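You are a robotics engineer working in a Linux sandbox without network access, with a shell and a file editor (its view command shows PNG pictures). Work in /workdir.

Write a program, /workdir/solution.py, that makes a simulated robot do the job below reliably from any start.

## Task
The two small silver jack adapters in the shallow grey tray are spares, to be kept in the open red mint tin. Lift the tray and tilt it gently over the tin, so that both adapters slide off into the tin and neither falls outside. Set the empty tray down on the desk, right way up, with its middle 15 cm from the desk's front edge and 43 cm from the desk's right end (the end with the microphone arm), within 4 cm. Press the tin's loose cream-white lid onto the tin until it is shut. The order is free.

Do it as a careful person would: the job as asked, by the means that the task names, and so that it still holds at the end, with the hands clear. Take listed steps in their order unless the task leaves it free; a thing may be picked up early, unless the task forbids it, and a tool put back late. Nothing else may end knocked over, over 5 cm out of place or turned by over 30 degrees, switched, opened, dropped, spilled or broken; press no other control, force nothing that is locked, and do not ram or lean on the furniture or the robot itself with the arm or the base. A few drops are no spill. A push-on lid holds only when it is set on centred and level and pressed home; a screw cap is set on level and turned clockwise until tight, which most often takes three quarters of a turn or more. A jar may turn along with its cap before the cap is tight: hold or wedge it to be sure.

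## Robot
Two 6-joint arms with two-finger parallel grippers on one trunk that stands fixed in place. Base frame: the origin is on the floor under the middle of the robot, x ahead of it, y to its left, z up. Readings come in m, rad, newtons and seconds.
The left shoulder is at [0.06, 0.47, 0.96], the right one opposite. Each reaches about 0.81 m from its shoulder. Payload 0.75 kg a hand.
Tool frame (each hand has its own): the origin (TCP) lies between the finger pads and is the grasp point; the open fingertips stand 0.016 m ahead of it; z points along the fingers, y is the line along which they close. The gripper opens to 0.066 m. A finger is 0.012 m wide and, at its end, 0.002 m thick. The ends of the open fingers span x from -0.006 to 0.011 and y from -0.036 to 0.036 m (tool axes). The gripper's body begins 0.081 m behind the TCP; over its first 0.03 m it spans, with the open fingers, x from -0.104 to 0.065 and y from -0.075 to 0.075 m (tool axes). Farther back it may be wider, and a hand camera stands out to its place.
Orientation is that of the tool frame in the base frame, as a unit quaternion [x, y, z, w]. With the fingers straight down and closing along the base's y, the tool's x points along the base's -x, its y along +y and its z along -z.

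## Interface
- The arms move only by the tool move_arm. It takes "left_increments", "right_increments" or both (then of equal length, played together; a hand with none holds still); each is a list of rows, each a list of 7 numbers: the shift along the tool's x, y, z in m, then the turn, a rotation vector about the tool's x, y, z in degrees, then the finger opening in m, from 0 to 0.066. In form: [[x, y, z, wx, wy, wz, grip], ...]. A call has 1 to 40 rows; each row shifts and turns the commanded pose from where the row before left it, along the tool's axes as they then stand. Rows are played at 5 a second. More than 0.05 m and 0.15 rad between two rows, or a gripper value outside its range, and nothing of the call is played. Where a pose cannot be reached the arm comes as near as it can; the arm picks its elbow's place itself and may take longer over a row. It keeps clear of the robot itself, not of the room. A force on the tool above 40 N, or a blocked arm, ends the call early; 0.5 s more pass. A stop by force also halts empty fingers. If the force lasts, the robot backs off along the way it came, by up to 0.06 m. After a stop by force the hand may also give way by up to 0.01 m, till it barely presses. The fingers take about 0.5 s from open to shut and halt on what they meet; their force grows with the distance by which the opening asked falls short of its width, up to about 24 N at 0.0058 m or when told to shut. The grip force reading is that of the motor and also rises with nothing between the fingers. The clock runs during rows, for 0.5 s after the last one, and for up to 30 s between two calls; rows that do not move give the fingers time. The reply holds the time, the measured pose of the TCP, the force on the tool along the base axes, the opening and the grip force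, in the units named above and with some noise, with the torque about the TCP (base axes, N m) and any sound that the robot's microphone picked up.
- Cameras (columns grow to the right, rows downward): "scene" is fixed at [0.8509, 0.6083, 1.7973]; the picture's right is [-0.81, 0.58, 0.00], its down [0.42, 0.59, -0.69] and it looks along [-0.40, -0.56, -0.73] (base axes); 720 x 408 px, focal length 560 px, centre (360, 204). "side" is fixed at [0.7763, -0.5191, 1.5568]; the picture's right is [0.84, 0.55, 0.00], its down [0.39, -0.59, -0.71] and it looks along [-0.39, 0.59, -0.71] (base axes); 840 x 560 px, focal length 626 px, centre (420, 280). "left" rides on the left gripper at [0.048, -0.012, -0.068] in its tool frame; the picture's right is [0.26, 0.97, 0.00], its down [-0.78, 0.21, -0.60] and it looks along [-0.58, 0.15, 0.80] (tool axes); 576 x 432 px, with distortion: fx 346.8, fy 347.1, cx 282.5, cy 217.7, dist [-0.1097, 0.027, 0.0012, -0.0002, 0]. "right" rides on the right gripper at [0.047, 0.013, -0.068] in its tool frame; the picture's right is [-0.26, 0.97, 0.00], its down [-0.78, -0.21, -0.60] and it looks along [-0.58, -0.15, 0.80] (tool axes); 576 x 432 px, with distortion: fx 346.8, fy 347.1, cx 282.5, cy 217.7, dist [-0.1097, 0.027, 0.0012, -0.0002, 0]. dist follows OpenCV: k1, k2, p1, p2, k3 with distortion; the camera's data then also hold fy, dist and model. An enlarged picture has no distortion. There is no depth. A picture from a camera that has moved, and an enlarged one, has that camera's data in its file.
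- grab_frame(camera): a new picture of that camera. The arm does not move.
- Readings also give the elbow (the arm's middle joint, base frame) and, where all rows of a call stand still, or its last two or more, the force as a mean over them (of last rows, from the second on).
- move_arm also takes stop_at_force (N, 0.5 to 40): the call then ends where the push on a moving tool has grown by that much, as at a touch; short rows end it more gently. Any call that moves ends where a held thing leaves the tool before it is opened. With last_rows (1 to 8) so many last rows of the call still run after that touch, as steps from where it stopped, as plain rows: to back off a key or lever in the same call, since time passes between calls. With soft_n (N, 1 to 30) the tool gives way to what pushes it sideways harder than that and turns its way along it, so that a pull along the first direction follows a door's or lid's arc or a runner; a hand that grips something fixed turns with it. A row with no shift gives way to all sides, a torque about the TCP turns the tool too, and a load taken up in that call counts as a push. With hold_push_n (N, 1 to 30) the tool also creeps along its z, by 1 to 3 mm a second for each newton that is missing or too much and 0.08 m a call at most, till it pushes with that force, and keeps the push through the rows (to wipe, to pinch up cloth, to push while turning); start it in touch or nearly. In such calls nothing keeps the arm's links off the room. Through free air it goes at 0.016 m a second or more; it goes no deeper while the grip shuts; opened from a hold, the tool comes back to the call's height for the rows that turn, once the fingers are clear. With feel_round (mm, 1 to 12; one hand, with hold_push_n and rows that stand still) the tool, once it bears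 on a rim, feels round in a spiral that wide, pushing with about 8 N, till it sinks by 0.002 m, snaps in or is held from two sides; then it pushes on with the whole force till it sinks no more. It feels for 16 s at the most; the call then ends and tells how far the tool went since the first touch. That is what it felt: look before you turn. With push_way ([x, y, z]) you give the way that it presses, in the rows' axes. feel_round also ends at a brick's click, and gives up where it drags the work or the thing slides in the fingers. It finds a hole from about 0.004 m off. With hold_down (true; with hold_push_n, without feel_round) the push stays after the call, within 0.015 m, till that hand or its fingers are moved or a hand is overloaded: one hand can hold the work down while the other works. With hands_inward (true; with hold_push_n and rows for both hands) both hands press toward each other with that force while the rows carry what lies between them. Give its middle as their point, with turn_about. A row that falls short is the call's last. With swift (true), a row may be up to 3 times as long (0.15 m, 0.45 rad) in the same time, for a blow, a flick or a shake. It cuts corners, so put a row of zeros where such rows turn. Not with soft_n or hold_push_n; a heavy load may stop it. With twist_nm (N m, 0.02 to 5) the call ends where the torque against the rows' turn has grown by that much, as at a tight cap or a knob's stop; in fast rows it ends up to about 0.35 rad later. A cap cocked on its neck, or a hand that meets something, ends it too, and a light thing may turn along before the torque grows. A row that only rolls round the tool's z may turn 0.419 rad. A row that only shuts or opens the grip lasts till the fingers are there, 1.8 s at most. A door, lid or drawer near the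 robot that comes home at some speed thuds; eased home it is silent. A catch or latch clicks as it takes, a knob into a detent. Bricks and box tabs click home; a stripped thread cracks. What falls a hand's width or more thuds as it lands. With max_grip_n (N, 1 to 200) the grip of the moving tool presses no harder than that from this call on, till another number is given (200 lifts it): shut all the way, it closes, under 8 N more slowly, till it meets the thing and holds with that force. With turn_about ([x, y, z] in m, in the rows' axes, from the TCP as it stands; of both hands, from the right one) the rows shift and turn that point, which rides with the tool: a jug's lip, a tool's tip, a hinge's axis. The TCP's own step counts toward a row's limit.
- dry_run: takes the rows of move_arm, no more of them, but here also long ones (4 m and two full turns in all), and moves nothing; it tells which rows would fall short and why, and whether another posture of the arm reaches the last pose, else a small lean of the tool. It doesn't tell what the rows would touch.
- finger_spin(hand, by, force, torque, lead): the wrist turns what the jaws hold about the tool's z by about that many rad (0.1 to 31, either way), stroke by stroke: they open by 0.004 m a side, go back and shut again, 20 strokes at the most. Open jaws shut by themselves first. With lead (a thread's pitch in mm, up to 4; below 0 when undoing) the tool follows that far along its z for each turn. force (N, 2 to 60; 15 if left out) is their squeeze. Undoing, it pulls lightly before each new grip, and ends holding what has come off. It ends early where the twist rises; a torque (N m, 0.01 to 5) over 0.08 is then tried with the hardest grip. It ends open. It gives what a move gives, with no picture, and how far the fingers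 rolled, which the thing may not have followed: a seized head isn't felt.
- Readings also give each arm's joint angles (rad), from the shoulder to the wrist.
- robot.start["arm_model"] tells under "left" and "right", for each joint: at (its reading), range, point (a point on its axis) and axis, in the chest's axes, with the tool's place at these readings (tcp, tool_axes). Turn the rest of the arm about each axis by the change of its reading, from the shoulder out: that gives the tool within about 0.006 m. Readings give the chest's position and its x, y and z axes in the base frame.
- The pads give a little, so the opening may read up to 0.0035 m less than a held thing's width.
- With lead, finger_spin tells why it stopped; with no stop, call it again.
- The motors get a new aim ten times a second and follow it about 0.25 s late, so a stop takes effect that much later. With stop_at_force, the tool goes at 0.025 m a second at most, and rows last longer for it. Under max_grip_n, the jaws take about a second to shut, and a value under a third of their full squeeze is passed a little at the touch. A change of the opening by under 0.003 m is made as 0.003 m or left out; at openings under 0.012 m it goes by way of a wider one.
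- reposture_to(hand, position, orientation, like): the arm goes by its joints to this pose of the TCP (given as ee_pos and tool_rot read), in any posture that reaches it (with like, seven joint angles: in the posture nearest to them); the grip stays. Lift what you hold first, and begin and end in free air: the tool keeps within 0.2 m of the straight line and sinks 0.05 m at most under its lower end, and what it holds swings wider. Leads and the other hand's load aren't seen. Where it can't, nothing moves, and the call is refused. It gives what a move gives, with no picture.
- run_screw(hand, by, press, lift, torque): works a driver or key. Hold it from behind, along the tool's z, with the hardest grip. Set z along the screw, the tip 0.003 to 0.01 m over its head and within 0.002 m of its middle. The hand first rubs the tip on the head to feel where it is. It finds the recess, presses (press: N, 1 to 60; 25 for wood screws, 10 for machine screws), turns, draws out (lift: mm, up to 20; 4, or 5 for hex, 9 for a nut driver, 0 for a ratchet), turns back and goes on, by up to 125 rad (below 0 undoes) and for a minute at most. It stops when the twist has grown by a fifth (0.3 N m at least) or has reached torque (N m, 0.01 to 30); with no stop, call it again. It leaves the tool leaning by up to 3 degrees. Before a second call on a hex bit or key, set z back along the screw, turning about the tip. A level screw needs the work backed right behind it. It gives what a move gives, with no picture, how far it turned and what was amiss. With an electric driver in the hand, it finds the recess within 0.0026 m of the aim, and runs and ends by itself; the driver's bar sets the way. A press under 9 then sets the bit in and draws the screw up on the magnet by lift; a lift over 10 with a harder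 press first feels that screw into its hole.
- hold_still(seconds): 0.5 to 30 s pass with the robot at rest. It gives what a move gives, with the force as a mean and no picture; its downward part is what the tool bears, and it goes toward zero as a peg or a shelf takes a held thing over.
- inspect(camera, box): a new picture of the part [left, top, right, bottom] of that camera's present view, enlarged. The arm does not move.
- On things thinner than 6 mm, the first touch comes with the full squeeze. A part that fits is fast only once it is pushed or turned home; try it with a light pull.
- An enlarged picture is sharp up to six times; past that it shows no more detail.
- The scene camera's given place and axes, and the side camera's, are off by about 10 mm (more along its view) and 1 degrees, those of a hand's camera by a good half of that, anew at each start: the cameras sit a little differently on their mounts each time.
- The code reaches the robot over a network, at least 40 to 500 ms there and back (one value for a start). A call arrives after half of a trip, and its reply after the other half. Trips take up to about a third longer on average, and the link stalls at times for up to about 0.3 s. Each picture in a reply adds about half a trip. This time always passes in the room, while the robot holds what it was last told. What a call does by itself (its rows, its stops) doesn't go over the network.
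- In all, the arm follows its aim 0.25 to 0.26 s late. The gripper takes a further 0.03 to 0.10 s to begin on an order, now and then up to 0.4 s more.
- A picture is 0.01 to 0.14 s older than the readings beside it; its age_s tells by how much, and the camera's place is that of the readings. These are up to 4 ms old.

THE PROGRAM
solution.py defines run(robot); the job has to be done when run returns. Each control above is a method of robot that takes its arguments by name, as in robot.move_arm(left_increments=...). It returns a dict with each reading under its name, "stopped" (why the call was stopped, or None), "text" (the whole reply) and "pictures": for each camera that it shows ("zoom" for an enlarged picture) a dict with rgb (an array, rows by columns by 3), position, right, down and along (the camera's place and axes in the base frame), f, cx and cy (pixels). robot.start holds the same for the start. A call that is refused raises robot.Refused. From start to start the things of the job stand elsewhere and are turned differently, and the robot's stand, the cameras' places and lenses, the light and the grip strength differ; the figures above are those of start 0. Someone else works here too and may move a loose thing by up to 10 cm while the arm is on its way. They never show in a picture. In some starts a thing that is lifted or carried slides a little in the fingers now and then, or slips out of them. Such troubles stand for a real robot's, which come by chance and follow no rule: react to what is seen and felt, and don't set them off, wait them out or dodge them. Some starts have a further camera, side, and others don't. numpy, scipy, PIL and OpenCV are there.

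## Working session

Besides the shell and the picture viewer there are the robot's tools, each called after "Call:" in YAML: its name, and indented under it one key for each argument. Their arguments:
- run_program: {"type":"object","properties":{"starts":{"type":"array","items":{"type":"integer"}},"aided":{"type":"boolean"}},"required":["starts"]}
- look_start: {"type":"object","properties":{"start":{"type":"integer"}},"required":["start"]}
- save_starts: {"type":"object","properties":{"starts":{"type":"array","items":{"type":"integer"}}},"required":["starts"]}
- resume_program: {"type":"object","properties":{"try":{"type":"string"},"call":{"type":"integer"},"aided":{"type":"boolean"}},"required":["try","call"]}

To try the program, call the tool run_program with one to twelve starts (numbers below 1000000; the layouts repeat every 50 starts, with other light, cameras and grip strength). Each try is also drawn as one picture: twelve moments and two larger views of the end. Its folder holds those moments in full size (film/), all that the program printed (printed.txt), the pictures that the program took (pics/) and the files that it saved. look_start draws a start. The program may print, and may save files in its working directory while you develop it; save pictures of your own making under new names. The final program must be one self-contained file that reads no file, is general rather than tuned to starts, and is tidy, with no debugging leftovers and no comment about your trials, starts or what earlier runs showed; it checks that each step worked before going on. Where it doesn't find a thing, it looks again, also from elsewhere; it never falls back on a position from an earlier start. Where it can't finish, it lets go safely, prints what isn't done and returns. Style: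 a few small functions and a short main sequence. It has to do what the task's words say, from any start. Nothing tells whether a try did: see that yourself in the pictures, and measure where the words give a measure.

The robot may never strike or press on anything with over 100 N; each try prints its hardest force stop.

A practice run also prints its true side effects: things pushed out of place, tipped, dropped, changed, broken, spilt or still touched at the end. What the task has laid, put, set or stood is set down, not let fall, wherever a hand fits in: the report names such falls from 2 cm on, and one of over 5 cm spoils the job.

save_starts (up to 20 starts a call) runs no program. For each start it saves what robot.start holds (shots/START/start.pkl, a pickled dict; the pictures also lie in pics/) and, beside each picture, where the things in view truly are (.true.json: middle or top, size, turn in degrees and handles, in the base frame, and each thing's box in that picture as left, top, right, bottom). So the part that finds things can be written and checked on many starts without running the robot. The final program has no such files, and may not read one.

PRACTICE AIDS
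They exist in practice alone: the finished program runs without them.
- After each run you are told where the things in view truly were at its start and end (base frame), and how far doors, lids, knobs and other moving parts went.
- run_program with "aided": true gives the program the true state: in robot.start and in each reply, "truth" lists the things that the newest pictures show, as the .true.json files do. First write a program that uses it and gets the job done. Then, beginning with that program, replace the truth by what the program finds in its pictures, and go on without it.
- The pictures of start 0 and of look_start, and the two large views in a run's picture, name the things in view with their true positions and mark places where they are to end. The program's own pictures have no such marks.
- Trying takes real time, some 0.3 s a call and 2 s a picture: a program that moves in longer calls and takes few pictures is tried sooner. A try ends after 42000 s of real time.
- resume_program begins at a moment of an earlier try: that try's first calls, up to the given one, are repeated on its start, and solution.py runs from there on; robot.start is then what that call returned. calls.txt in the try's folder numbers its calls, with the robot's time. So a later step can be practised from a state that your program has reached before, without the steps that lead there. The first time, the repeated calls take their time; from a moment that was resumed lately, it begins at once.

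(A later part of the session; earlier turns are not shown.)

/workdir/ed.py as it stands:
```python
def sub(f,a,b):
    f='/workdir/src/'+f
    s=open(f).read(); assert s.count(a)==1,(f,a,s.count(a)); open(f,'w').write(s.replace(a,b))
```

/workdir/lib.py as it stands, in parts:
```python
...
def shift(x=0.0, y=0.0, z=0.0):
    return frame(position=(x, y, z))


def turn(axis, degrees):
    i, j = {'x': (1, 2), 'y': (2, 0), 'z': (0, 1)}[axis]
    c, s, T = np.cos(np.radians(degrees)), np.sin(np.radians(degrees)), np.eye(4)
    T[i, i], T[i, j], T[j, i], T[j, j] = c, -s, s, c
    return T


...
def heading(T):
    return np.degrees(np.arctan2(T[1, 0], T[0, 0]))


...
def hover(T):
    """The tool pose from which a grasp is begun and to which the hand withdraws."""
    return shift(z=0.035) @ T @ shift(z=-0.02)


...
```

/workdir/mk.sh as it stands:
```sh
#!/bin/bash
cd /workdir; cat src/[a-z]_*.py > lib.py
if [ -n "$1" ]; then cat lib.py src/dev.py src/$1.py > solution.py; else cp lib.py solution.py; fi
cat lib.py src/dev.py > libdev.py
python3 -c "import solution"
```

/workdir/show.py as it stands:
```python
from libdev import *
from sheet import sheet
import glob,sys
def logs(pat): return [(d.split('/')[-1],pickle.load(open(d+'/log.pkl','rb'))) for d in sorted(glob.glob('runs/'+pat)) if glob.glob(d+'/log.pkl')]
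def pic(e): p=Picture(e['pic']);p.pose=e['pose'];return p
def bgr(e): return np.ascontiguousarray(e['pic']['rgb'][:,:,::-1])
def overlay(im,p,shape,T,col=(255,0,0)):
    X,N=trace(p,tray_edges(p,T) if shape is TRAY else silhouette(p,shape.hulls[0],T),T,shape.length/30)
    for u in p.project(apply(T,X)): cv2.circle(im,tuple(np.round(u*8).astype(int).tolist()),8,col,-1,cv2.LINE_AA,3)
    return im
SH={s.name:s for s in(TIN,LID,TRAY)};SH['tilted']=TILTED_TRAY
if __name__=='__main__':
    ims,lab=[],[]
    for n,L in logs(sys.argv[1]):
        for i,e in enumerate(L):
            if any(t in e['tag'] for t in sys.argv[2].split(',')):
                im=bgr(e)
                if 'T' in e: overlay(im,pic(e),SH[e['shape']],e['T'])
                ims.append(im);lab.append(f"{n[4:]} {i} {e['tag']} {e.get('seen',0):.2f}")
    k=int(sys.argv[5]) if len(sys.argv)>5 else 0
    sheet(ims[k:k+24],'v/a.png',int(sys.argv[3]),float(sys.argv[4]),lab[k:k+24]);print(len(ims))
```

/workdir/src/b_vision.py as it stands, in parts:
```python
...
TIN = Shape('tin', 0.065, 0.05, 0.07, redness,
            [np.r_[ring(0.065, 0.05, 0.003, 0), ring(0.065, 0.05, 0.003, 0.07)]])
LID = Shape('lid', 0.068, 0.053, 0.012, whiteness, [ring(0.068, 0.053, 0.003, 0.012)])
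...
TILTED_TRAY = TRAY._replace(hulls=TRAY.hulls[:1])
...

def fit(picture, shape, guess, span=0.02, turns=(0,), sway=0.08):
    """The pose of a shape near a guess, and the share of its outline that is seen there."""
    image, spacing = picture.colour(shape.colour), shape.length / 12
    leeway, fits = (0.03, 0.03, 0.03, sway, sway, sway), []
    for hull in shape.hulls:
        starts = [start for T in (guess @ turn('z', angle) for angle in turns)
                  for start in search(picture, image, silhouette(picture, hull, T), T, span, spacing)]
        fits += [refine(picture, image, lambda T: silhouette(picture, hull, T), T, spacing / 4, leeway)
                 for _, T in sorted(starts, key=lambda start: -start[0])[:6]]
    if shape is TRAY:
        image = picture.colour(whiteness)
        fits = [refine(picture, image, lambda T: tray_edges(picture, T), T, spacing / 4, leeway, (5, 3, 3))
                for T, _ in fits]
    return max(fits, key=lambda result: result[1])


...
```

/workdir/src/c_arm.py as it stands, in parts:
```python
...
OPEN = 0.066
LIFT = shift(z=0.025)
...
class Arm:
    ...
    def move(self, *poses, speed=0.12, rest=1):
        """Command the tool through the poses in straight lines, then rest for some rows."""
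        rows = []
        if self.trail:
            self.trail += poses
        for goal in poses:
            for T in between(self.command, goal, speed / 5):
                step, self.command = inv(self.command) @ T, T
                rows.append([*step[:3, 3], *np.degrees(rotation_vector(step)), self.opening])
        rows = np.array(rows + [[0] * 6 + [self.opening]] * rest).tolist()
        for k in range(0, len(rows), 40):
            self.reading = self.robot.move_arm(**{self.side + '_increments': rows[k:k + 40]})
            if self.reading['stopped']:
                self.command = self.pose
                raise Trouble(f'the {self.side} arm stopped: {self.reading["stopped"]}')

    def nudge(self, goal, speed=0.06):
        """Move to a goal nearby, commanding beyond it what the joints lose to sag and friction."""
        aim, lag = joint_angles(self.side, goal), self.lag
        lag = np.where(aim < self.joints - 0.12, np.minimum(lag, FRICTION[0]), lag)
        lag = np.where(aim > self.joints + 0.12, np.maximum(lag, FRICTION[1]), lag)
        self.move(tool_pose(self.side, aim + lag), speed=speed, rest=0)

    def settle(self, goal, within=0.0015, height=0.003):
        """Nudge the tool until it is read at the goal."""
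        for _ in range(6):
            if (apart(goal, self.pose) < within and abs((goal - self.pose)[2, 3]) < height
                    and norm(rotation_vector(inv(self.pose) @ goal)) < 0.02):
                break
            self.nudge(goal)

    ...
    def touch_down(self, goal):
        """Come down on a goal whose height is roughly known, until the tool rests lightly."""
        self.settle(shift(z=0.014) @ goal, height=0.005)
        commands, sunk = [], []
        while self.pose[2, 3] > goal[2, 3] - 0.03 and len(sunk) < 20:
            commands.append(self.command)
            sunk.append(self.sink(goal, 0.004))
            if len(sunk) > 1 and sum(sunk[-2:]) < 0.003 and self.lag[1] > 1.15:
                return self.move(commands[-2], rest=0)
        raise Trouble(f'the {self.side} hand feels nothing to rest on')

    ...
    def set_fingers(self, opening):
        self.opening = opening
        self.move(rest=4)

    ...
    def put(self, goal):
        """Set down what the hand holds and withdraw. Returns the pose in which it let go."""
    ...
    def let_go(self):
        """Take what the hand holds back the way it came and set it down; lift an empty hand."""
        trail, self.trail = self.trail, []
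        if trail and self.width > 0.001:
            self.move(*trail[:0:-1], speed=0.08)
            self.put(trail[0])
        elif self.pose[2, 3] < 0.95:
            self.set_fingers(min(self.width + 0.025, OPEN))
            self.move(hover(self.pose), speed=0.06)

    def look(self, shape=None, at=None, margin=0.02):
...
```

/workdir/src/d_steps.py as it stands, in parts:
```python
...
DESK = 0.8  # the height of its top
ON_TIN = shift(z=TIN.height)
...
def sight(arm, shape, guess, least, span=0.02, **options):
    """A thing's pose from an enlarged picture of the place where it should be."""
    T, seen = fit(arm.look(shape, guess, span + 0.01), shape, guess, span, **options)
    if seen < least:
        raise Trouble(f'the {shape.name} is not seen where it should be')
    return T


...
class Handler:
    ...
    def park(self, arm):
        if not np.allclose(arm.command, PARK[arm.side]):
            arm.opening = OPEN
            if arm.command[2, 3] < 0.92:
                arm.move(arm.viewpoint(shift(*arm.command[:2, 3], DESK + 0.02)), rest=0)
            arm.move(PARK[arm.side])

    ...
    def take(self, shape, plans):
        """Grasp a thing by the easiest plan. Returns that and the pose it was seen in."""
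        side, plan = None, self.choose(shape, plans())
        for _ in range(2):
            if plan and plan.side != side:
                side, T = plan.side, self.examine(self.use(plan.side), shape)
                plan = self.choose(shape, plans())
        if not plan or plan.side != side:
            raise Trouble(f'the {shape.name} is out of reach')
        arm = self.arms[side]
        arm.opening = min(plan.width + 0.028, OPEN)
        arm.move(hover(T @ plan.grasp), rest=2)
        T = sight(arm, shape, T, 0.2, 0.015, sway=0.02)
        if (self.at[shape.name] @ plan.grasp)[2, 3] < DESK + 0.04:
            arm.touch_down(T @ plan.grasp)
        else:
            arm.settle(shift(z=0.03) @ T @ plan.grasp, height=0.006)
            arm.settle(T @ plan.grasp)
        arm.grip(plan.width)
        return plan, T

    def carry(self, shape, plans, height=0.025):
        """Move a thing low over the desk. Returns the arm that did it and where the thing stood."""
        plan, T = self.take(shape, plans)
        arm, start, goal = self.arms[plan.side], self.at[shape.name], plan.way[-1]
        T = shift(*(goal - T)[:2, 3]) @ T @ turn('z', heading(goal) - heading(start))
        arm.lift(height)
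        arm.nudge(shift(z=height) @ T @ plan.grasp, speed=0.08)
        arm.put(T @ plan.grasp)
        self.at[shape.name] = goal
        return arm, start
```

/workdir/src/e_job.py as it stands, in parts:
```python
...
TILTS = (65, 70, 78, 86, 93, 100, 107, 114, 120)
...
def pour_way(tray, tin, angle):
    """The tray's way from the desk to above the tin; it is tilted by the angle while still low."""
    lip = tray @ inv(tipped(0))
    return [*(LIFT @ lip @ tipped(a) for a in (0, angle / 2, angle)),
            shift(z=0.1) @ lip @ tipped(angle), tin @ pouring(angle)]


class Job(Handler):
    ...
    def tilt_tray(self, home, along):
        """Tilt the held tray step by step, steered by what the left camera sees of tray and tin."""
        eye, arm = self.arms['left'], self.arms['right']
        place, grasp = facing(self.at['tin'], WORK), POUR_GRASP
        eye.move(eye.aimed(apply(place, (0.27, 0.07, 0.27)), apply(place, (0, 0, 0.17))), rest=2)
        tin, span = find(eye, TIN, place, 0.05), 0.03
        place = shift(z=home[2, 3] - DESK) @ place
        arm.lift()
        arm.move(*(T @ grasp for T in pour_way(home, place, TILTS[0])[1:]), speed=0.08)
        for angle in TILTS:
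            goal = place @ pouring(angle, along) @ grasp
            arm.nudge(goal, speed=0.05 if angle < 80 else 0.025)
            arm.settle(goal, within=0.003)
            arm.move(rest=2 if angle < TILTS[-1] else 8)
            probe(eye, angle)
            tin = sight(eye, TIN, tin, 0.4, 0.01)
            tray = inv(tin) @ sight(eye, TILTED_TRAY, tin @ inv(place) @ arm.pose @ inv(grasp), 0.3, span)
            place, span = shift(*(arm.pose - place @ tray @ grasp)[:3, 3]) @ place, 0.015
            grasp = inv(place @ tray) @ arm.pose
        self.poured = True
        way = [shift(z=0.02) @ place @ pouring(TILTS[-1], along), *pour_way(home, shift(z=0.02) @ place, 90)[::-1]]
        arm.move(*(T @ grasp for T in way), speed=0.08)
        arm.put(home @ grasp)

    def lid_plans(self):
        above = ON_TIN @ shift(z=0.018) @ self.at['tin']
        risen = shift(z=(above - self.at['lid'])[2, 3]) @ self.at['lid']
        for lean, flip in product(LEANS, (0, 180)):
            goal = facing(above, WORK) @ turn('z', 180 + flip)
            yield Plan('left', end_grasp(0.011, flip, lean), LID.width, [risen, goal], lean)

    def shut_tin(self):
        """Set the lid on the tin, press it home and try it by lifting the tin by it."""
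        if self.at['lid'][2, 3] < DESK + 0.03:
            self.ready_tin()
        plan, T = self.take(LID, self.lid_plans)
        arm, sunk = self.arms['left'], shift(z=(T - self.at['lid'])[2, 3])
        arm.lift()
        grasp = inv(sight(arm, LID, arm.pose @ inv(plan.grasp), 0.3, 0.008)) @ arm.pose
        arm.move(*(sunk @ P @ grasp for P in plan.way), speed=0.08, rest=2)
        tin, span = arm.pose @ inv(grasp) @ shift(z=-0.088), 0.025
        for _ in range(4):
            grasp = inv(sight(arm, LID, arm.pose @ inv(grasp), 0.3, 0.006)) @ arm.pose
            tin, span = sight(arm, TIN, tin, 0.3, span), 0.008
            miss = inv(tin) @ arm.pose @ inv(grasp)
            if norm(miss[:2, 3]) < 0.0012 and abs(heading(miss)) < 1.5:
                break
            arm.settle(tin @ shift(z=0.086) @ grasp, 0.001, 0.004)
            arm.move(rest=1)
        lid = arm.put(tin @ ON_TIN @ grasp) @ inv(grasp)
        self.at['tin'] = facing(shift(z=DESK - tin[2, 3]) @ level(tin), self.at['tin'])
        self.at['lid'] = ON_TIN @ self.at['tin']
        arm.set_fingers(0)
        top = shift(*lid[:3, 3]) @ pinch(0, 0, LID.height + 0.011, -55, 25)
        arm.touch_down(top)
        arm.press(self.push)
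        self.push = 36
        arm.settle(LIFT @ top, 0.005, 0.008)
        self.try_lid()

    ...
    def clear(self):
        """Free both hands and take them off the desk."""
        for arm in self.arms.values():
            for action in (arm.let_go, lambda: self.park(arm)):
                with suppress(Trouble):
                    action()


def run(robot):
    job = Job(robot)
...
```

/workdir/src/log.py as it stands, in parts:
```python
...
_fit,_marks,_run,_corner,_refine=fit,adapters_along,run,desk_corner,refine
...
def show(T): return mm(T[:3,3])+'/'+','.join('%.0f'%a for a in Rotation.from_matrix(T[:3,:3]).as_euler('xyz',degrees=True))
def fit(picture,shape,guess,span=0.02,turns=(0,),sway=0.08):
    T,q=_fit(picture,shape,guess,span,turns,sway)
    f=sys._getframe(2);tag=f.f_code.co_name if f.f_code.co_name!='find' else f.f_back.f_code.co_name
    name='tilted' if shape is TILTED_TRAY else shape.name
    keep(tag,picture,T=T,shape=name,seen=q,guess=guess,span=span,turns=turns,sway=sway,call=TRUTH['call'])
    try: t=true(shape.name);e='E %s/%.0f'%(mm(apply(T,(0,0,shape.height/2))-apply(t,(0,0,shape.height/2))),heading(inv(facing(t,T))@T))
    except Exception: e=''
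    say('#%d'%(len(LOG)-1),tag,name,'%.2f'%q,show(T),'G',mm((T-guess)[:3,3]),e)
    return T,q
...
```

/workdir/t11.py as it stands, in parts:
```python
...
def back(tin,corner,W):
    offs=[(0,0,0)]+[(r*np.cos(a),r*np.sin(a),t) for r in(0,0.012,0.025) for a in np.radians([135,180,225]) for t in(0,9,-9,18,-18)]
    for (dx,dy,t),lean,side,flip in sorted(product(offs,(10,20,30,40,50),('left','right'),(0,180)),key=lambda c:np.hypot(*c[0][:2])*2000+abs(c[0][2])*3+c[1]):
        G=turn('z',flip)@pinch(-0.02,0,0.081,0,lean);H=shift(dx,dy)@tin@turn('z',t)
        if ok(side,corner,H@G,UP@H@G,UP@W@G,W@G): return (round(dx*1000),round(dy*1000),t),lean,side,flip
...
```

```bash
cd /workdir; python3 - <<'E'
from ed import sub
sub('b_vision.py','def fit(picture, shape, guess, span=0.02, turns=(0,), sway=0.08):',"def fit(picture, shape, guess, span=0.02, turns=(0,), axis='z', sway=0.08):")
sub('b_vision.py',"guess @ turn('z', angle) for angle in turns","guess @ turn(axis, angle) for angle in turns")
sub('log.py',"turns=(0,),sway=0.08):\n    T,q=_fit(picture,shape,guess,span,turns,sway)","turns=(0,),axis='z',sway=0.08):\n    T,q=_fit(picture,shape,guess,span,turns,axis,sway)")
sub('c_arm.py','''        rows = []
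        if self.trail:
            self.trail += poses
''','''        rows = []
''')
sub('c_arm.py','''    def settle(self''','''    def follow(self, *poses):
        """Carry what the hand holds through the poses, and remember them for the way back."""
        for pose in poses:
            self.nudge(pose, speed=0.08)
            self.trail.append(pose)

    def settle(self''')
sub('c_arm.py',"self.settle(shift(z=0.014) @ goal, height=0.005)","self.settle(shift(z=0.017) @ goal, height=0.005)")
sub('c_arm.py','''        trail, self.trail = self.trail, []
        if trail and self.width > 0.001:
            self.move(*trail[:0:-1], speed=0.08)
            self.put(trail[0])
        elif self.pose[2, 3] < 0.95:
            self.set_fingers(min(self.width + 0.025, OPEN))
            self.move(hover(self.pose), speed=0.06)
''','''        if self.trail and self.width > 0.001:
            for pose in [self.pose, *self.trail[::-1]]:
                self.nudge(LIFT @ pose, speed=0.08)
            self.put(self.trail[0])
        elif self.pose[2, 3] < 0.95:
            self.set_fingers(min(self.width + 0.025, OPEN))
            self.nudge(hover(self.pose))
        self.trail = []
''')
sub('d_steps.py','''        if (self.at[shape.name] @ plan.grasp)[2, 3] < DESK + 0.04:
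            arm.touch_down(T @ plan.grasp)
''','''        if (self.at[shape.name] @ plan.grasp)[2, 3] < DESK + 0.04:
            arm.touch_down(shift(z=DESK - T[2, 3]) @ T @ plan.grasp)
            T = shift(z=(arm.pose - T @ plan.grasp)[2, 3]) @ T
''')
sub('d_steps.py',"arm.nudge(shift(z=height) @ T @ plan.grasp, speed=0.08)","arm.follow(shift(z=height) @ T @ plan.grasp)")
sub('e_job.py',"arm.move(*(T @ grasp for T in pour_way(home, place, TILTS[0])[1:]), speed=0.08)","arm.follow(*(T @ grasp for T in pour_way(home, place, TILTS[0])[1:]))")
sub('e_job.py',"arm.move(*(T @ grasp for T in way), speed=0.08)","arm.follow(*(T @ grasp for T in way))")
sub('e_job.py',"tin @ inv(place) @ arm.pose @ inv(grasp), 0.3, span)","tin @ inv(place) @ arm.pose @ inv(grasp), 0.3, span,\n                                    turns=(-10, 0, 10, 20), axis='x')")
sub('e_job.py',"above = ON_TIN @ shift(z=0.018) @ self.at['tin']","above = LIFT @ ON_TIN @ self.at['tin']")
sub('e_job.py','''        arm.move(*(sunk @ P @ grasp for P in plan.way), speed=0.08, rest=2)
        tin, span = arm.pose @ inv(grasp) @ shift(z=-0.088), 0.025
        for _ in range(4):
            grasp = inv(sight(arm, LID, arm.pose @ inv(grasp), 0.3, 0.006)) @ arm.pose
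            tin, span = sight(arm, TIN, tin, 0.3, span), 0.008
            miss = inv(tin) @ arm.pose @ inv(grasp)
            if norm(miss[:2, 3]) < 0.0012 and abs(heading(miss)) < 1.5:
                break
            arm.settle(tin @ shift(z=0.086) @ grasp, 0.001, 0.004)
            arm.move(rest=1)
        lid = arm.put(tin @ ON_TIN @ grasp) @ inv(grasp)
''','''        arm.follow(*(sunk @ P @ grasp for P in plan.way))
        tin, span = sunk @ plan.way[-1] @ inv(LIFT @ ON_TIN), 0.025
        for _ in range(5):
            arm.move(rest=2)
            grasp = inv(sight(arm, LID, arm.pose @ inv(grasp), 0.3, 0.006)) @ arm.pose
            tin, span = sight(arm, TIN, tin, 0.2, span), 0.008
            goal = tin @ ON_TIN @ shift(z=0.016) @ grasp
            miss = inv(goal @ inv(grasp)) @ arm.pose @ inv(grasp)
            if norm(miss[:2, 3]) < 0.0012 and miss[2, 3] < 0.006 and abs(heading(miss)) < 1.5:
                break
            arm.settle(goal, 0.001, 0.004)
        lid = arm.put(shift(z=-0.016) @ goal) @ inv(grasp)
''')
sub('e_job.py','''        for arm in self.arms.values():
            for action in (arm.let_go, lambda: self.park(arm)):
                with suppress(Trouble):
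                    action()
''','''        for arm in self.arms.values():
            for _ in range(3):
                with suppress(Trouble):
                    arm.let_go()
                    self.park(arm)
                    break
''')
E
./mk.sh log; python3 t20.py; python3 - <<'E'
from show import *
for run in ('033_start36','033_start18','033_start0'):
  L=logs(run)[0][1]
  for i,e in enumerate([e for e in L if e.get('shape')=='tilted']):
    T,q=fit(pic(e),TILTED_TRAY,e['guess'],e['span'],(-10,0,10,20),'x');print(run[4:],[x['tilt'] for x in e['last'] if x['name']=='badge blank tray'],'%.2f'%q,show(T),'was %.2f'%e['seen'])
E
```

```text
Counter({'body': 286, 'wall': 14})
start36 [41] 0.92 mm [483.1  -1.2 895.4] deg [-39.9  -1.9  73.4] was 0.60
start36 [48] 0.83 mm [486.4  14.6 926.4] deg [-46.9  -4.2  75.2] was 0.56
start36 [57] 0.83 mm [482.4  18.1 919.1] deg [-56.   -0.5  75. ] was 0.56
start36 [66] 0.85 mm [480.6  -0.2 905.3] deg [-65.   -1.5  73.6] was 0.52
start36 [76] 0.86 mm [474.9   0.1 906.1] deg [-74.6  -2.2  74.3] was 0.49
start36 [83] 0.88 mm [470.3  -3.9 904.5] deg [-82.6  -3.1  74.6] was 0.43
start36 [92] 0.87 mm [464.6  -5.4 905.4] deg [-91.1  -4.4  75.8] was 0.46
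start36 [102] 0.86 mm [451.9   3.7 911.8] deg [-101.5   -3.6   77. ] was 0.45
start36 [111] 0.94 mm [434.1  19.3 916.4] deg [-110.5   -3.6   76. ] was 0.58
start18 [56] 0.74 mm [485.5 -26.2 932.8] deg [-53.5   7.1  87.1] was 0.54
start18 [62] 0.72 mm [481.5 -31.4 953.6] deg [-59.7   4.3  83.3] was 0.71
start18 [76] 0.83 mm [465.2  -2.  956.1] deg [-73.4   1.3  85.6] was 0.83
start18 [86] 0.87 mm [465.5 -15.2 943.3] deg [-83.1   1.8  84.9] was 0.87
start18 [93] 0.85 mm [458.1 -13.3 946.1] deg [-90.5   2.   85.4] was 0.85
start18 [100] 0.86 mm [454.6 -13.5 948.8] deg [-97.3   2.5  85.1] was 0.86
start18 [107] 0.90 mm [447.8  -9.3 945.8] deg [-104.3    2.1   86. ] was 0.90
start18 [114] 0.90 mm [442.5 -13.4 945.8] deg [-111.6    2.6   85.1] was 0.90
start18 [120] 0.85 mm [435.2  -3.6 951.2] deg [-118.     4.5   83.1] was 0.85
start0 [68] 0.63 mm [467.2 -42.5 918.3] deg [-67.    3.7  89. ] was 0.65
start0 [66] 0.69 mm [457.7 -32.  938.3] deg [-65.8  -0.1  84.8] was 0.67
start0 [77] 0.63 mm [441.1 -11.4 955.1] deg [-72.7  -2.   90.1] was 0.81
start0 [86] 0.83 mm [442.6 -26.2 929.8] deg [-85.7  -0.3  87.7] was 0.83
start0 [93] 0.84 mm [434.4 -23.1 932.2] deg [-92.2  -0.4  88.2] was 0.84
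start0 [100] 0.85 mm [429.2 -20.9 935.9] deg [-99.8  -0.3  87.2] was 0.85
start0 [107] 0.84 mm [424.1 -23.8 933. ] deg [-106.2    0.5   86.6] was 0.84
start0 [114] 0.89 mm [416.  -17.6 937.2] deg [-113.6    2.1   85.8] was 0.89
start0 [120] 0.95 mm [408.9 -15.5 935.7] deg [-119.4   -0.8   88.1] was 0.95
```

```bash
cd /workdir; python3 - <<'E'
from ed import sub
sub('b_vision.py',"[:6]]","[:4 + 3 * len(turns[:4])]]")
E
./mk.sh log;  python3 - <<'E'
from show import *
import time
for run in ('033_start0','033_start38','028_start20'):
  L=logs(run)[0][1]
  for i,e in enumerate([e for e in L if e.get('shape')=='tilted'][:5]):
    t=time.time();T,q=fit(pic(e),TILTED_TRAY,e['guess'],e['span'],(-10,0,10,20),'x');print(run[4:],[x['tilt'] for x in e['last'] if x['name']=='badge blank tray'],'%.2f'%q,show(T),'was %.2f'%e['seen'],'%.1fs'%(time.time()-t))
E
```

```text
start0 [68] 0.65 mm [462.5 -41.4 924.7] deg [-71.2   5.5  88.1] was 0.65 0.2s
start0 [66] 0.69 mm [457.7 -32.  938.3] deg [-65.8  -0.1  84.8] was 0.67 0.2s
start0 [77] 0.81 mm [438.    0.8 958.1] deg [-76.3  -2.3  90.6] was 0.81 0.2s
start0 [86] 0.83 mm [442.6 -26.2 929.8] deg [-85.7  -0.3  87.7] was 0.83 0.2s
start0 [93] 0.84 mm [434.4 -23.1 932.2] deg [-92.2  -0.4  88.2] was 0.84 0.2s
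start38 [67] 0.77 mm [432.3  -4.3 929.3] deg [-68.3   0.3  85. ] was 0.76 0.2s
start38 [69] 0.82 mm [432.5 -22.2 928.6] deg [-69.   -2.1  84.9] was 0.82 0.2s
start38 [78] 0.80 mm [428.1 -20.2 926.8] deg [-77.7  -2.2  84.5] was 0.80 0.2s
start38 [86] 0.83 mm [420.4 -19.9 917.2] deg [-85.7  -2.8  84.7] was 0.83 0.2s
start38 [93] 0.60 mm [420.8 -25.3 908.6] deg [-91.5  -7.8  88.6] was 0.60 0.2s
start20 [49] 0.83 mm [479.8   8.3 925.9] deg [-49.5  -0.4  84.7] was 0.83 0.2s
start20 [54] 0.78 mm [483.1 -20.2 927.4] deg [-56.2   1.2  83.8] was 0.78 0.2s
start20 [66] 0.75 mm [468.2   9.3 938.4] deg [-65.5   0.6  85. ] was 0.75 0.2s
start20 [76] 0.78 mm [465.5  -3.8 921.9] deg [-76.    1.3  84.5] was 0.78 0.2s
start20 [86] 0.85 mm [458.6  -4.6 925.7] deg [-85.9  -0.2  85.1] was 0.85 0.2s
```

Call:
run_program:
  starts: [18,0,36,20,6]
  aided: true

```text
start 18: the program ran to its end; ended at 485 s after 387 calls; force stops 0; side effects: none; picture: runs/034_start18/film.png
truly, at the start (base frame, m): badge blank tray middle [0.5, -0.13, 0.807], turned -90.0 degrees; mint tin middle [0.422, 0.06, 0.835], turned 8.0 degrees; jack adapter middle [0.5, -0.146, 0.809], turned -90.0 degrees; jack adapter middle [0.509, -0.121, 0.809], turned -90.0 degrees; studio desk top [0.52, 0.04, 0.8], turned -90.0 degrees; microphone boom middle [0.522, -0.286, 1.223], turned to 45.0 degrees (shut -5.0, open 45.0); mint tin lid middle [0.5, 0.15, 0.806], turned -90.0 degrees
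truly, at the end (base frame, m): badge blank tray middle [0.491, -0.247, 0.807], turned -112.0 degrees; mint tin middle [0.426, 0.054, 0.835], turned 11.0 degrees; jack adapter middle [0.429, 0.059, 0.808], turned -159.0 degrees; jack adapter middle [0.432, 0.044, 0.808], turned -171.0 degrees; studio desk top [0.52, 0.04, 0.8], turned -90.0 degrees; headphones middle [0.521, 0.395, 0.842], turned -70.0 degrees; mint tin lid middle [0.426, 0.054, 0.876], turned 9.0 degrees; microphone arm middle [0.395, -0.579, 0.965], turned to -20.0 degrees (shut -20.0, open 80.0); space bar middle [0.367, 0.16, 0.678], slid to -0.0 (shut 0.0, open 0.002); microphone boom middle [0.522, -0.286, 1.223], turned to 45.0 degrees (shut -5.0, open 45.0); computer mouse middle [0.44, -0.43, 0.679], turned -98.0 degrees; right arrow key middle [0.367, -0.041, 0.678], slid to -0.0 (shut 0.0, open 0.002); down arrow key middle [0.367, -0.022, 0.678], slid to -0.0 (shut 0.0, open 0.002); right alt key middle [0.367, 0.084, 0.678], slid to -0.0 (shut 0.0, open 0.002); up arrow key middle [0.387, -0.022, 0.678], slid to -0.0 (shut 0.0, open 0.002); computer keyboard middle [0.409, 0.12, 0.667], turned -90.0 degrees
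truly, parts that move: microphone boom turns from -5 (shut) to 45 (open) degrees: 45 at the start, 45 to 45 on the way, 45 at the end; microphone arm turns from -20 (shut) to 80 (open) degrees: -20 at the start, -20 to -20 on the way, -20 at the end; function key slides from 0 (shut) to 2 (open) mm: -0 at the start, -0 to -0 on the way, -0 at the end; space bar slides from 0 (shut) to 2 (open) mm: -0 at the start, -0 to -0 on the way, -0 at the end; left alt key slides from 0 (shut) to 2 (open) mm: -0 at the start, -0 to -0 on the way, -0 at the end; left control key slides from 0 (shut) to 2 (open) mm: -0 at the start, -0 to -0 on the way, -0 at the end; right alt key slides from 0 (shut) to 2 (open) mm: -0 at the start, -0 to -0 on the way, -0 at the end; right control key slides from 0 (shut) to 2 (open) mm: -0 at the start, -0 to -0 on the way, -0 at the end
Trouble: the tin is not back in its place.
The job is done.

start 0: the program ran to its end; ended at 536 s after 371 calls; force stops 0; side effects: none; picture: runs/034_start0/film.png
truly, at the start (base frame, m): badge blank tray middle [0.5, -0.18, 0.807], turned -90.0 degrees; mint tin middle [0.623, 0.044, 0.835], turned 93.0 degrees; jack adapter middle [0.5, -0.196, 0.809], turned -90.0 degrees; jack adapter middle [0.509, -0.171, 0.809], turned -90.0 degrees; studio desk top [0.52, -0.01, 0.8], turned -90.0 degrees; microphone boom middle [0.522, -0.336, 1.223], turned to 45.0 degrees (shut -5.0, open 45.0); mint tin lid middle [0.5, 0.1, 0.806], turned -90.0 degrees; headphones middle [0.521, 0.344, 0.842], turned -70.0 degrees
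truly, at the end (base frame, m): badge blank tray middle [0.489, -0.301, 0.807], turned -111.0 degrees; mint tin middle [0.557, -0.012, 0.835], turned 98.0 degrees; jack adapter middle [0.557, -0.008, 0.808], turned 88.0 degrees; jack adapter middle [0.57, -0.013, 0.808], turned 98.0 degrees; studio desk top [0.52, -0.01, 0.8], turned -90.0 degrees; headphones middle [0.521, 0.344, 0.842], turned -70.0 degrees; right arrow key middle [0.367, -0.091, 0.678], slid to -0.0 (shut 0.0, open 0.002); microphone arm middle [0.394, -0.629, 0.965], turned to -20.0 degrees (shut -20.0, open 80.0); down arrow key middle [0.367, -0.072, 0.678], slid to -0.0 (shut 0.0, open 0.002); microphone boom middle [0.522, -0.336, 1.223], turned to 45.0 degrees (shut -5.0, open 45.0); up arrow key middle [0.387, -0.072, 0.678], slid to -0.0 (shut 0.0, open 0.002); left arrow key middle [0.367, -0.052, 0.678], slid to -0.0 (shut 0.0, open 0.002); headphone lead middle [0.496, 0.523, 0.808]; computer mouse middle [0.44, -0.48, 0.679], turned -98.0 degrees; right shift key middle [0.391, -0.006, 0.678], slid to -0.0 (shut 0.0, open 0.002); mint tin lid middle [0.557, -0.012, 0.876], turned -85.0 degrees
truly, parts that move: microphone boom turns from -5 (shut) to 45 (open) degrees: 45 at the start, 45 to 45 on the way, 45 at the end; right arrow key slides from 0 (shut) to 2 (open) mm: -0 at the start, -0 to -0 on the way, -0 at the end; left alt key slides from 0 (shut) to 2 (open) mm: -0 at the start, -0 to -0 on the way, -0 at the end; function key slides from 0 (shut) to 2 (open) mm: -0 at the start, -0 to -0 on the way, -0 at the end; left control key slides from 0 (shut) to 2 (open) mm: -0 at the start, -0 to -0 on the way, -0 at the end; space bar slides from 0 (shut) to 2 (open) mm: -0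 at the start, -0 to -0 on the way, -0 at the end; full stop key slides from 0 (shut) to 2 (open) mm: -0 at the start, -0 to -0 on the way, -0 at the end; right alt key slides from 0 (shut) to 2 (open) mm: -0 at the start, -0 to -0 on the way, -0 at the end
Trouble: the tin is not seen where it should be.
The job is done.

start 36: the program ran to its end; ended at 409 s after 312 calls; force stops 0; side effects: none; picture: runs/034_start36/film.png
truly, at the start (base frame, m): badge blank tray middle [0.5, -0.08, 0.807], turned -90.0 degrees; mint tin middle [0.565, 0.072, 0.835], turned -153.0 degrees; jack adapter middle [0.5, -0.096, 0.809], turned -90.0 degrees; jack adapter middle [0.509, -0.071, 0.809], turned -90.0 degrees; studio desk top [0.52, 0.09, 0.8], turned -90.0 degrees; microphone boom middle [0.522, -0.236, 1.223], turned to 45.0 degrees (shut -5.0, open 45.0); mint tin lid middle [0.5, 0.2, 0.806], turned -90.0 degrees
truly, at the end (base frame, m): badge blank tray middle [0.496, -0.178, 0.807], turned -121.0 degrees; mint tin middle [0.583, 0.056, 0.835], turned -155.0 degrees; jack adapter middle [0.572, 0.067, 0.808], turned -157.0 degrees; jack adapter middle [0.422, 0.1, 0.804], turned 83.0 degrees; studio desk top [0.52, 0.09, 0.8], turned -90.0 degrees; microphone arm middle [0.395, -0.529, 0.965], turned to -20.0 degrees (shut -20.0, open 80.0); headphones middle [0.521, 0.445, 0.842], turned -70.0 degrees; computer mouse middle [0.44, -0.38, 0.679], turned -98.0 degrees; microphone boom middle [0.522, -0.236, 1.223], turned to 45.0 degrees (shut -5.0, open 45.0); computer keyboard middle [0.409, 0.17, 0.667], turned -90.0 degrees; mint tin lid middle [0.583, 0.056, 0.876], turned -153.0 degrees
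truly, parts that move: microphone boom turns from -5 (shut) to 45 (open) degrees: 45 at the start, 45 to 45 on the way, 45 at the end; microphone arm turns from -20 (shut) to 80 (open) degrees: -20 at the start, -20 to -20 on the way, -20 at the end; space bar slides from 0 (shut) to 2 (open) mm: -0 at the start, -0 to -0 on the way, -0 at the end; function key slides from 0 (shut) to 2 (open) mm: -0 at the start, -0 to -0 on the way, -0 at the end; right alt key slides from 0 (shut) to 2 (open) mm: -0 at the start, -0 to -0 on the way, -0 at the end; left alt key slides from 0 (shut) to 2 (open) mm: -0 at the start, -0 to -0 on the way, -0 at the end; right control key slides from 0 (shut) to 2 (open) mm: -0 at the start, -0 to -0 on the way, -0 at the end; left control key slides from 0 (shut) to 2 (open) mm: -0 at the start, -0 to -0 on the way, -0 at the end
The job is done.

start 20: the program ran to its end; ended at 605 s after 460 calls; force stops 0; side effects: none; picture: runs/034_start20/film.png
truly, at the start (base frame, m): badge blank tray middle [0.4, -0.08, 0.807], turned -90.0 degrees; mint tin middle [0.358, 0.068, 0.835], turned -51.0 degrees; jack adapter middle [0.4, -0.096, 0.809], turned -90.0 degrees; jack adapter middle [0.409, -0.071, 0.809], turned -90.0 degrees; studio desk top [0.42, 0.09, 0.8], turned -90.0 degrees; microphone boom middle [0.422, -0.236, 1.223], turned to 45.0 degrees (shut -5.0, open 45.0); mint tin lid middle [0.4, 0.2, 0.806], turned -90.0 degrees; gate pedal footswitch middle [0.566, -0.092, 0.847], slid to -0.0 (shut 0.0, open 0.004); preamp power switch middle [0.632, -0.19, 0.911], turned to 38.0 degrees (shut 0.0, open 38.0); headphones middle [0.421, 0.444, 0.842], turned -70.0 degrees; chorus pedal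 footswitch middle [0.596, -0.017, 0.847], slid to -0.0 (shut 0.0, open 0.004)
truly, at the end (base frame, m): badge blank tray middle [0.393, -0.199, 0.807], turned -115.0 degrees; mint tin middle [0.358, 0.066, 0.835], turned -53.0 degrees; jack adapter middle [0.352, 0.055, 0.808], turned 139.0 degrees; jack adapter middle [0.362, 0.065, 0.808], turned 136.0 degrees; studio desk top [0.42, 0.09, 0.8], turned -90.0 degrees; headphones middle [0.421, 0.444, 0.842], turned -70.0 degrees; microphone arm middle [0.294, -0.529, 0.965], turned to -20.0 degrees (shut -20.0, open 80.0); mint tin lid middle [0.358, 0.066, 0.876], turned -52.0 degrees; microphone boom middle [0.422, -0.236, 1.223], turned to 45.0 degrees (shut -5.0, open 45.0); left alt key middle [0.267, 0.307, 0.678], slid to -0.0 (shut 0.0, open 0.002); function key middle [0.267, 0.282, 0.678], slid to -0.0 (shut 0.0, open 0.002); left control key middle [0.267, 0.336, 0.678], slid to -0.0 (shut 0.0, open 0.002); space bar middle [0.267, 0.21, 0.678], slid to -0.0 (shut 0.0, open 0.002); right alt key middle [0.267, 0.134, 0.678], slid to -0.0 (shut 0.0, open 0.002); computer keyboard middle [0.309, 0.17, 0.667], turned -90.0 degrees; right control key middle [0.267, 0.104, 0.678], slid to -0.0 (shut 0.0, open 0.002)
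truly, parts that move: microphone boom turns from -5 (shut) to 45 (open) degrees: 45 at the start, 45 to 45 on the way, 45 at the end; gate pedal footswitch slides from 0 (shut) to 4 (open) mm: -0 at the start, -0 to -0 on the way, -0 at the end; preamp power switch turns from 0 (shut) to 38 (open) degrees: 38 at the start, 38 to 38 on the way, 38 at the end; chorus pedal footswitch slides from 0 (shut) to 4 (open) mm: -0 at the start, -0 to -0 on the way, -0 at the end; microphone arm turns from -20 (shut) to 80 (open) degrees: -20 at the start, -20 to -20 on the way, -20 at the end; space bar slides from 0 (shut) to 2 (open) mm: -0 at the start, -0 to -0 on the way, -0 at the end; function key slides from 0 (shut) to 2 (open) mm: -0 at the start, -0 to -0 on the way, -0 at the end; right alt key slides from 0 (shut) to 2 (open) mm: -0 at the start, -0 to -0 on the way, -0 at the end
Trouble: the tray is not seen where it should be.
Trouble: the right arm stopped: stopped in row 1 (right hand): the held thing left the tool; the commanded pose is now the measured one.
The job is done.

start 6: the program ran to its end; ended at 370 s after 319 calls; force stops 0; side effects: none; picture: runs/034_start6/film.png
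truly, at the start (base frame, m): badge blank tray middle [0.45, -0.18, 0.807], turned -90.0 degrees; mint tin middle [0.587, -0.015, 0.835], turned 37.0 degrees; jack adapter middle [0.45, -0.196, 0.809], turned -90.0 degrees; jack adapter middle [0.459, -0.171, 0.809], turned -90.0 degrees; studio desk top [0.47, -0.01, 0.8], turned -90.0 degrees; microphone boom middle [0.472, -0.336, 1.223], turned to 45.0 degrees (shut -5.0, open 45.0); mint tin lid middle [0.45, 0.1, 0.806], turned -90.0 degrees; headphones middle [0.471, 0.345, 0.842], turned -70.0 degrees; gate pedal footswitch middle [0.616, -0.192, 0.847], slid to -0.0 (shut 0.0, open 0.004); chorus pedal footswitch middle [0.646, -0.117, 0.847], slid to -0.0 (shut 0.0, open 0.004); preamp power switch middle [0.682, -0.29, 0.911], turned to 38.0 degrees (shut 0.0, open 38.0)
truly, at the end (base frame, m): badge blank tray middle [0.441, -0.29, 0.807], turned -111.0 degrees; mint tin middle [0.584, -0.016, 0.835], turned 34.0 degrees; jack adapter middle [0.593, -0.029, 0.808], turned 34.0 degrees; jack adapter middle [0.573, -0.004, 0.808], turned 32.0 degrees; studio desk top [0.47, -0.01, 0.8], turned -90.0 degrees; headphones middle [0.471, 0.345, 0.842], turned -70.0 degrees; right arrow key middle [0.317, -0.091, 0.678], slid to -0.0 (shut 0.0, open 0.002); microphone boom middle [0.472, -0.336, 1.223], turned to 45.0 degrees (shut -5.0, open 45.0); down arrow key middle [0.317, -0.072, 0.678], slid to -0.0 (shut 0.0, open 0.002); microphone arm middle [0.345, -0.629, 0.965], turned to -20.0 degrees (shut -20.0, open 80.0); up arrow key middle [0.337, -0.072, 0.678], slid to -0.0 (shut 0.0, open 0.002); headphone lead middle [0.445, 0.523, 0.808]; left arrow key middle [0.317, -0.052, 0.678], slid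 to -0.0 (shut 0.0, open 0.002); right shift key middle [0.341, -0.006, 0.678], slid to -0.0 (shut 0.0, open 0.002); right control key middle [0.317, 0.004, 0.678], slid to -0.0 (shut 0.0, open 0.002); gate pedal footswitch middle [0.616, -0.192, 0.847], slid to -0.0 (shut 0.0, open 0.004)
truly, parts that move: microphone boom turns from -5 (shut) to 45 (open) degrees: 45 at the start, 45 to 45 on the way, 45 at the end; gate pedal footswitch slides from 0 (shut) to 4 (open) mm: -0 at the start, -0 to -0 on the way, -0 at the end; chorus pedal footswitch slides from 0 (shut) to 4 (open) mm: -0 at the start, -0 to -0 on the way, -0 at the end; preamp power switch turns from 0 (shut) to 38 (open) degrees: 38 at the start, 38 to 38 on the way, 38 at the end; right arrow key slides from 0 (shut) to 2 (open) mm: -0 at the start, -0 to -0 on the way, -0 at the end; down arrow key slides from 0 (shut) to 2 (open) mm: -0 at the start, -0 to -0 on the way, -0 at the end; up arrow key slides from 0 (shut) to 2 (open) mm: -0 at the start, -0 to -0 on the way, -0 at the end; left arrow key slides from 0 (shut) to 2 (open) mm: -0 at the start, -0 to -0 on the way, -0 at the end
The job is done.
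```

```bash
cd /workdir; for s in 36 20 6 18 0; do echo == $s; cut -c1-140 runs/034_start$s/trace.txt | grep -E "took|TROUBLE|POUR|red_|SOUND|marks" | grep -v "took tray right lean 20" ; done
```

```text
== 36
13 #5 marks -0.0034999999999999476
32 #12 marks -0.0037999999999999527
64 #17 marks -0.01849999999999996
75 took tin left lean 40 to 430,-0,800/0,0,85
112 took tray right lean 25 to 471,-0,947/-65,0,84
125 POUR 65 62 tin 419,9 lip 5,-18 gap 5 ad ['-18,-25,86', '11,-30,92']
131 POUR 70 71 tin 419,9 lip 11,-15 gap 17 ad ['-12,-22,98', '17,-25,105']
136 POUR 78 78 tin 419,9 lip 17,-13 gap 15 ad ['-8,-18,94', '24,-21,100']
142 POUR 86 87 tin 419,9 lip 12,-13 gap 16 ad ['-9,-16,92', '22,-20,101']
147 POUR 93 93 tin 419,9 lip 16,-12 gap 13 ad ['-7,-14,90', '23,-16,98']
153 POUR 100 100 tin 419,9 lip 15,-13 gap 12 ad ['-8,-15,90', '24,-14,96']
158 POUR 107 106 tin 419,8 lip 19,-12 gap 16 ad ['-5,-14,94', '92,8,4']
160 SOUND heard: thud
163 POUR 114 114 tin 419,9 lip 17,-13 gap 15 ad ['-7,14,9', '91,8,4']
168 POUR 120 120 tin 419,9 lip 14,-14 gap 10 ad ['-7,14,9', '91,8,4']
192 #44 marks None
216 took lid left lean 20 to 428,4,895/0,0,-96
251 SOUND heard: snap
268 took lid left lean 20 to 
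284 red_unchanged 0.96
293 took lid right lean 50 to 574,70,870/0,0,28
== 20
13 #5 marks -0.0044999999999999485
33 #12 marks -0.0040999999999999474
69 #17 marks -0.00574999999999995
78 took tin left lean 20 to 430,-0,800/0,0,-95
113 took tray right lean 25 to 480,-5,947/-65,0,85
125 POUR 65 60 tin 431,3 lip 8,0 gap 28 ad ['-10,-7,109', '18,-10,116']
130 POUR 70 68 tin 431,3 lip -5,-11 gap 21 ad ['-23,-18,101', '6,-23,108']
135 POUR 78 78 tin 431,3 lip -5,-10 gap 7 ad ['-23,-14,86', '8,-18,93']
140 POUR 86 84 tin 431,3 lip 2,-9 gap 9 ad ['-17,-14,86', '13,-16,93']
145 POUR 93 93 tin 429,4 lip -2,-13 gap 13 ad ['-19,-16,89', '-3,2,8']
150 POUR 100 100 tin 429,4 lip 3,-10 gap 13 ad ['-17,-14,91', '-3,2,8']
155 POUR 107 107 tin 429,4 lip 0,-12 gap 15 ad ['-18,-15,94', '-3,2,8']
160 POUR 114 114 tin 429,4 lip 3,-10 gap 15 ad ['-5,12,8', '-3,-2,8']
165 POUR 120 120 tin 429,4 lip 1,-14 gap 8 ad ['-5,12,8', '-3,-2,8']
189 #44 marks None
199 take TROUBLE the tray is not seen where it should be
207 #50 marks None
223 move TROUBLE the right arm stopped: stopped in row 1 (right hand): the held thing left the tool; the commanded pose is now the measured 
232 #55 marks None
266 #60 marks None
301 #65 marks None
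335 #70 marks None
355 took lid left lean 20 to 434,-0,895/0,0,86
393 SOUND heard: snap
415 took lid left lean 20 to 
432 red_unchanged 0.98
440 took lid left lean 20 to 361,64,870/0,0,-51
== 6
13 #5 marks -0.004469999999999946
32 #12 marks -0.0034999999999999476
69 #17 marks 0.0015400000000000483
77 took tin right lean 40 to 430,-10,800/0,0,85
114 took tray right lean 25 to 482,-14,947/-65,0,85
126 POUR 65 67 tin 429,-12 lip 9,-6 gap 26 ad ['-2,-13,106', '27,-16,112']
132 POUR 70 72 tin 429,-12 lip 10,-8 gap 26 ad ['1,-14,106', '30,-17,113']
137 POUR 78 78 tin 429,-12 lip 6,-7 gap 20 ad ['-4,-13,98', '25,-15,106']
142 POUR 86 85 tin 429,-12 lip 4,-7 gap 12 ad ['-5,-12,89', '24,-14,96']
147 POUR 93 93 tin 428,-12 lip 3,-6 gap 16 ad ['-5,-12,93', '-3,10,8']
152 POUR 100 100 tin 428,-12 lip 1,-8 gap 16 ad ['-6,-12,93', '-3,10,8']
157 POUR 107 107 tin 428,-12 lip 2,-9 gap 15 ad ['-7,-12,94', '-3,10,8']
159 SOUND heard: thud
162 POUR 114 114 tin 428,-12 lip 3,-9 gap 16 ad ['-1,-13,8', '-5,17,8']
167 POUR 120 120 tin 428,-12 lip -4,-11 gap 7 ad ['-1,-13,8', '-5,17,8']
191 #44 marks None
217 took lid left lean 30 to 437,-10,895/0,0,-94
252 SOUND heard: snap
272 took lid left lean 30 to 
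289 red_unchanged 0.75
299 took lid right lean 40 to 591,-19,870/0,0,34
== 18
13 #5 marks -0.0034999999999999476
33 #12 marks -0.0034999999999999476
68 #17 marks -0.007619999999999957
79 took tin left lean 20 to 430,-0,800/0,0,-95
115 took tray right lean 25 to 476,-4,947/-65,0,85
128 POUR 65 67 tin 431,2 lip 1,-10 gap 33 ad ['-24,-18,115', '2,-20,121']
133 POUR 70 70 tin 431,2 lip -0,-9 gap 23 ad ['-23,-15,103', '4,-19,110']
138 POUR 78 79 tin 431,2 lip 2,-8 gap 18 ad ['-21,-13,97', '6,-16,104']
143 POUR 86 86 tin 431,2 lip 3,-7 gap 15 ad ['-19,-13,92', '8,-15,101']
148 POUR 93 93 tin 431,0 lip 4,-7 gap 16 ad ['-18,-12,93', '-1,14,8']
153 POUR 100 100 tin 431,0 lip 4,-9 gap 15 ad ['-19,-12,93', '-1,14,8']
158 POUR 107 107 tin 431,0 lip 4,-7 gap 15 ad ['-19,-10,93', '-1,14,8']
163 POUR 114 114 tin 431,3 lip -0,-9 gap 15 ad ['-2,-1,8', '-3,14,8']
168 POUR 120 120 tin 431,3 lip 5,-6 gap 18 ad ['-2,-1,8', '-3,14,8']
194 #44 marks None
238 #50 marks None
257 took lid left lean 20 to 431,-1,895/0,0,-93
279 SOUND heard: snap
316 took lid left lean 20 to 
333 red_unchanged 0.89
341 took lid left lean 20 to 423,57,870/0,0,12
369 took lid left lean 10 to 423,57,870/0,0,12
== 0
13 #5 marks -0.0034999999999999476
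33 #12 marks -0.004079999999999945
70 #17 marks -0.0032299999999999517
76 take TROUBLE the tin is not seen where it should be
76 pour TROUBLE the tin is not seen where it should be
90 took tin left lean 50 to 430,-0,800/0,0,-95
125 took tray right lean 25 to 475,4,947/-65,0,94
138 POUR 65 68 tin 429,4 lip 4,-14 gap 41 ad ['-17,-21,123', '10,-24,128']
144 POUR 70 70 tin 429,4 lip 1,-7 gap 26 ad ['-18,-15,105', '10,-17,112']
150 POUR 78 79 tin 429,4 lip 0,-6 gap 22 ad ['-18,-13,100', '11,-15,107']
155 POUR 86 86 tin 429,4 lip 2,-8 gap 12 ad ['-16,-13,89', '12,-14,97']
160 POUR 93 93 tin 429,4 lip 5,-7 gap 15 ad ['-13,-12,91', '16,-8,99']
165 POUR 100 101 tin 428,-2 lip 14,-9 gap 17 ad ['-6,-13,94', '-2,-12,8']
170 POUR 107 107 tin 428,-2 lip 4,-7 gap 15 ad ['-15,-10,94', '-2,-12,8']
175 POUR 114 114 tin 428,-1 lip 4,-6 gap 15 ad ['2,-1,8', '-3,-12,8']
180 POUR 120 120 tin 428,-1 lip -0,-10 gap 11 ad ['2,-1,8', '-3,-12,8']
206 #47 marks None
248 #53 marks None
266 took lid left lean 20 to 429,-4,895/0,0,94
312 SOUND heard: snap
328 took lid left lean 20 to 
343 red_unchanged 0.94
351 took lid left lean 50 to 559,-12,870/0,0,-86
```

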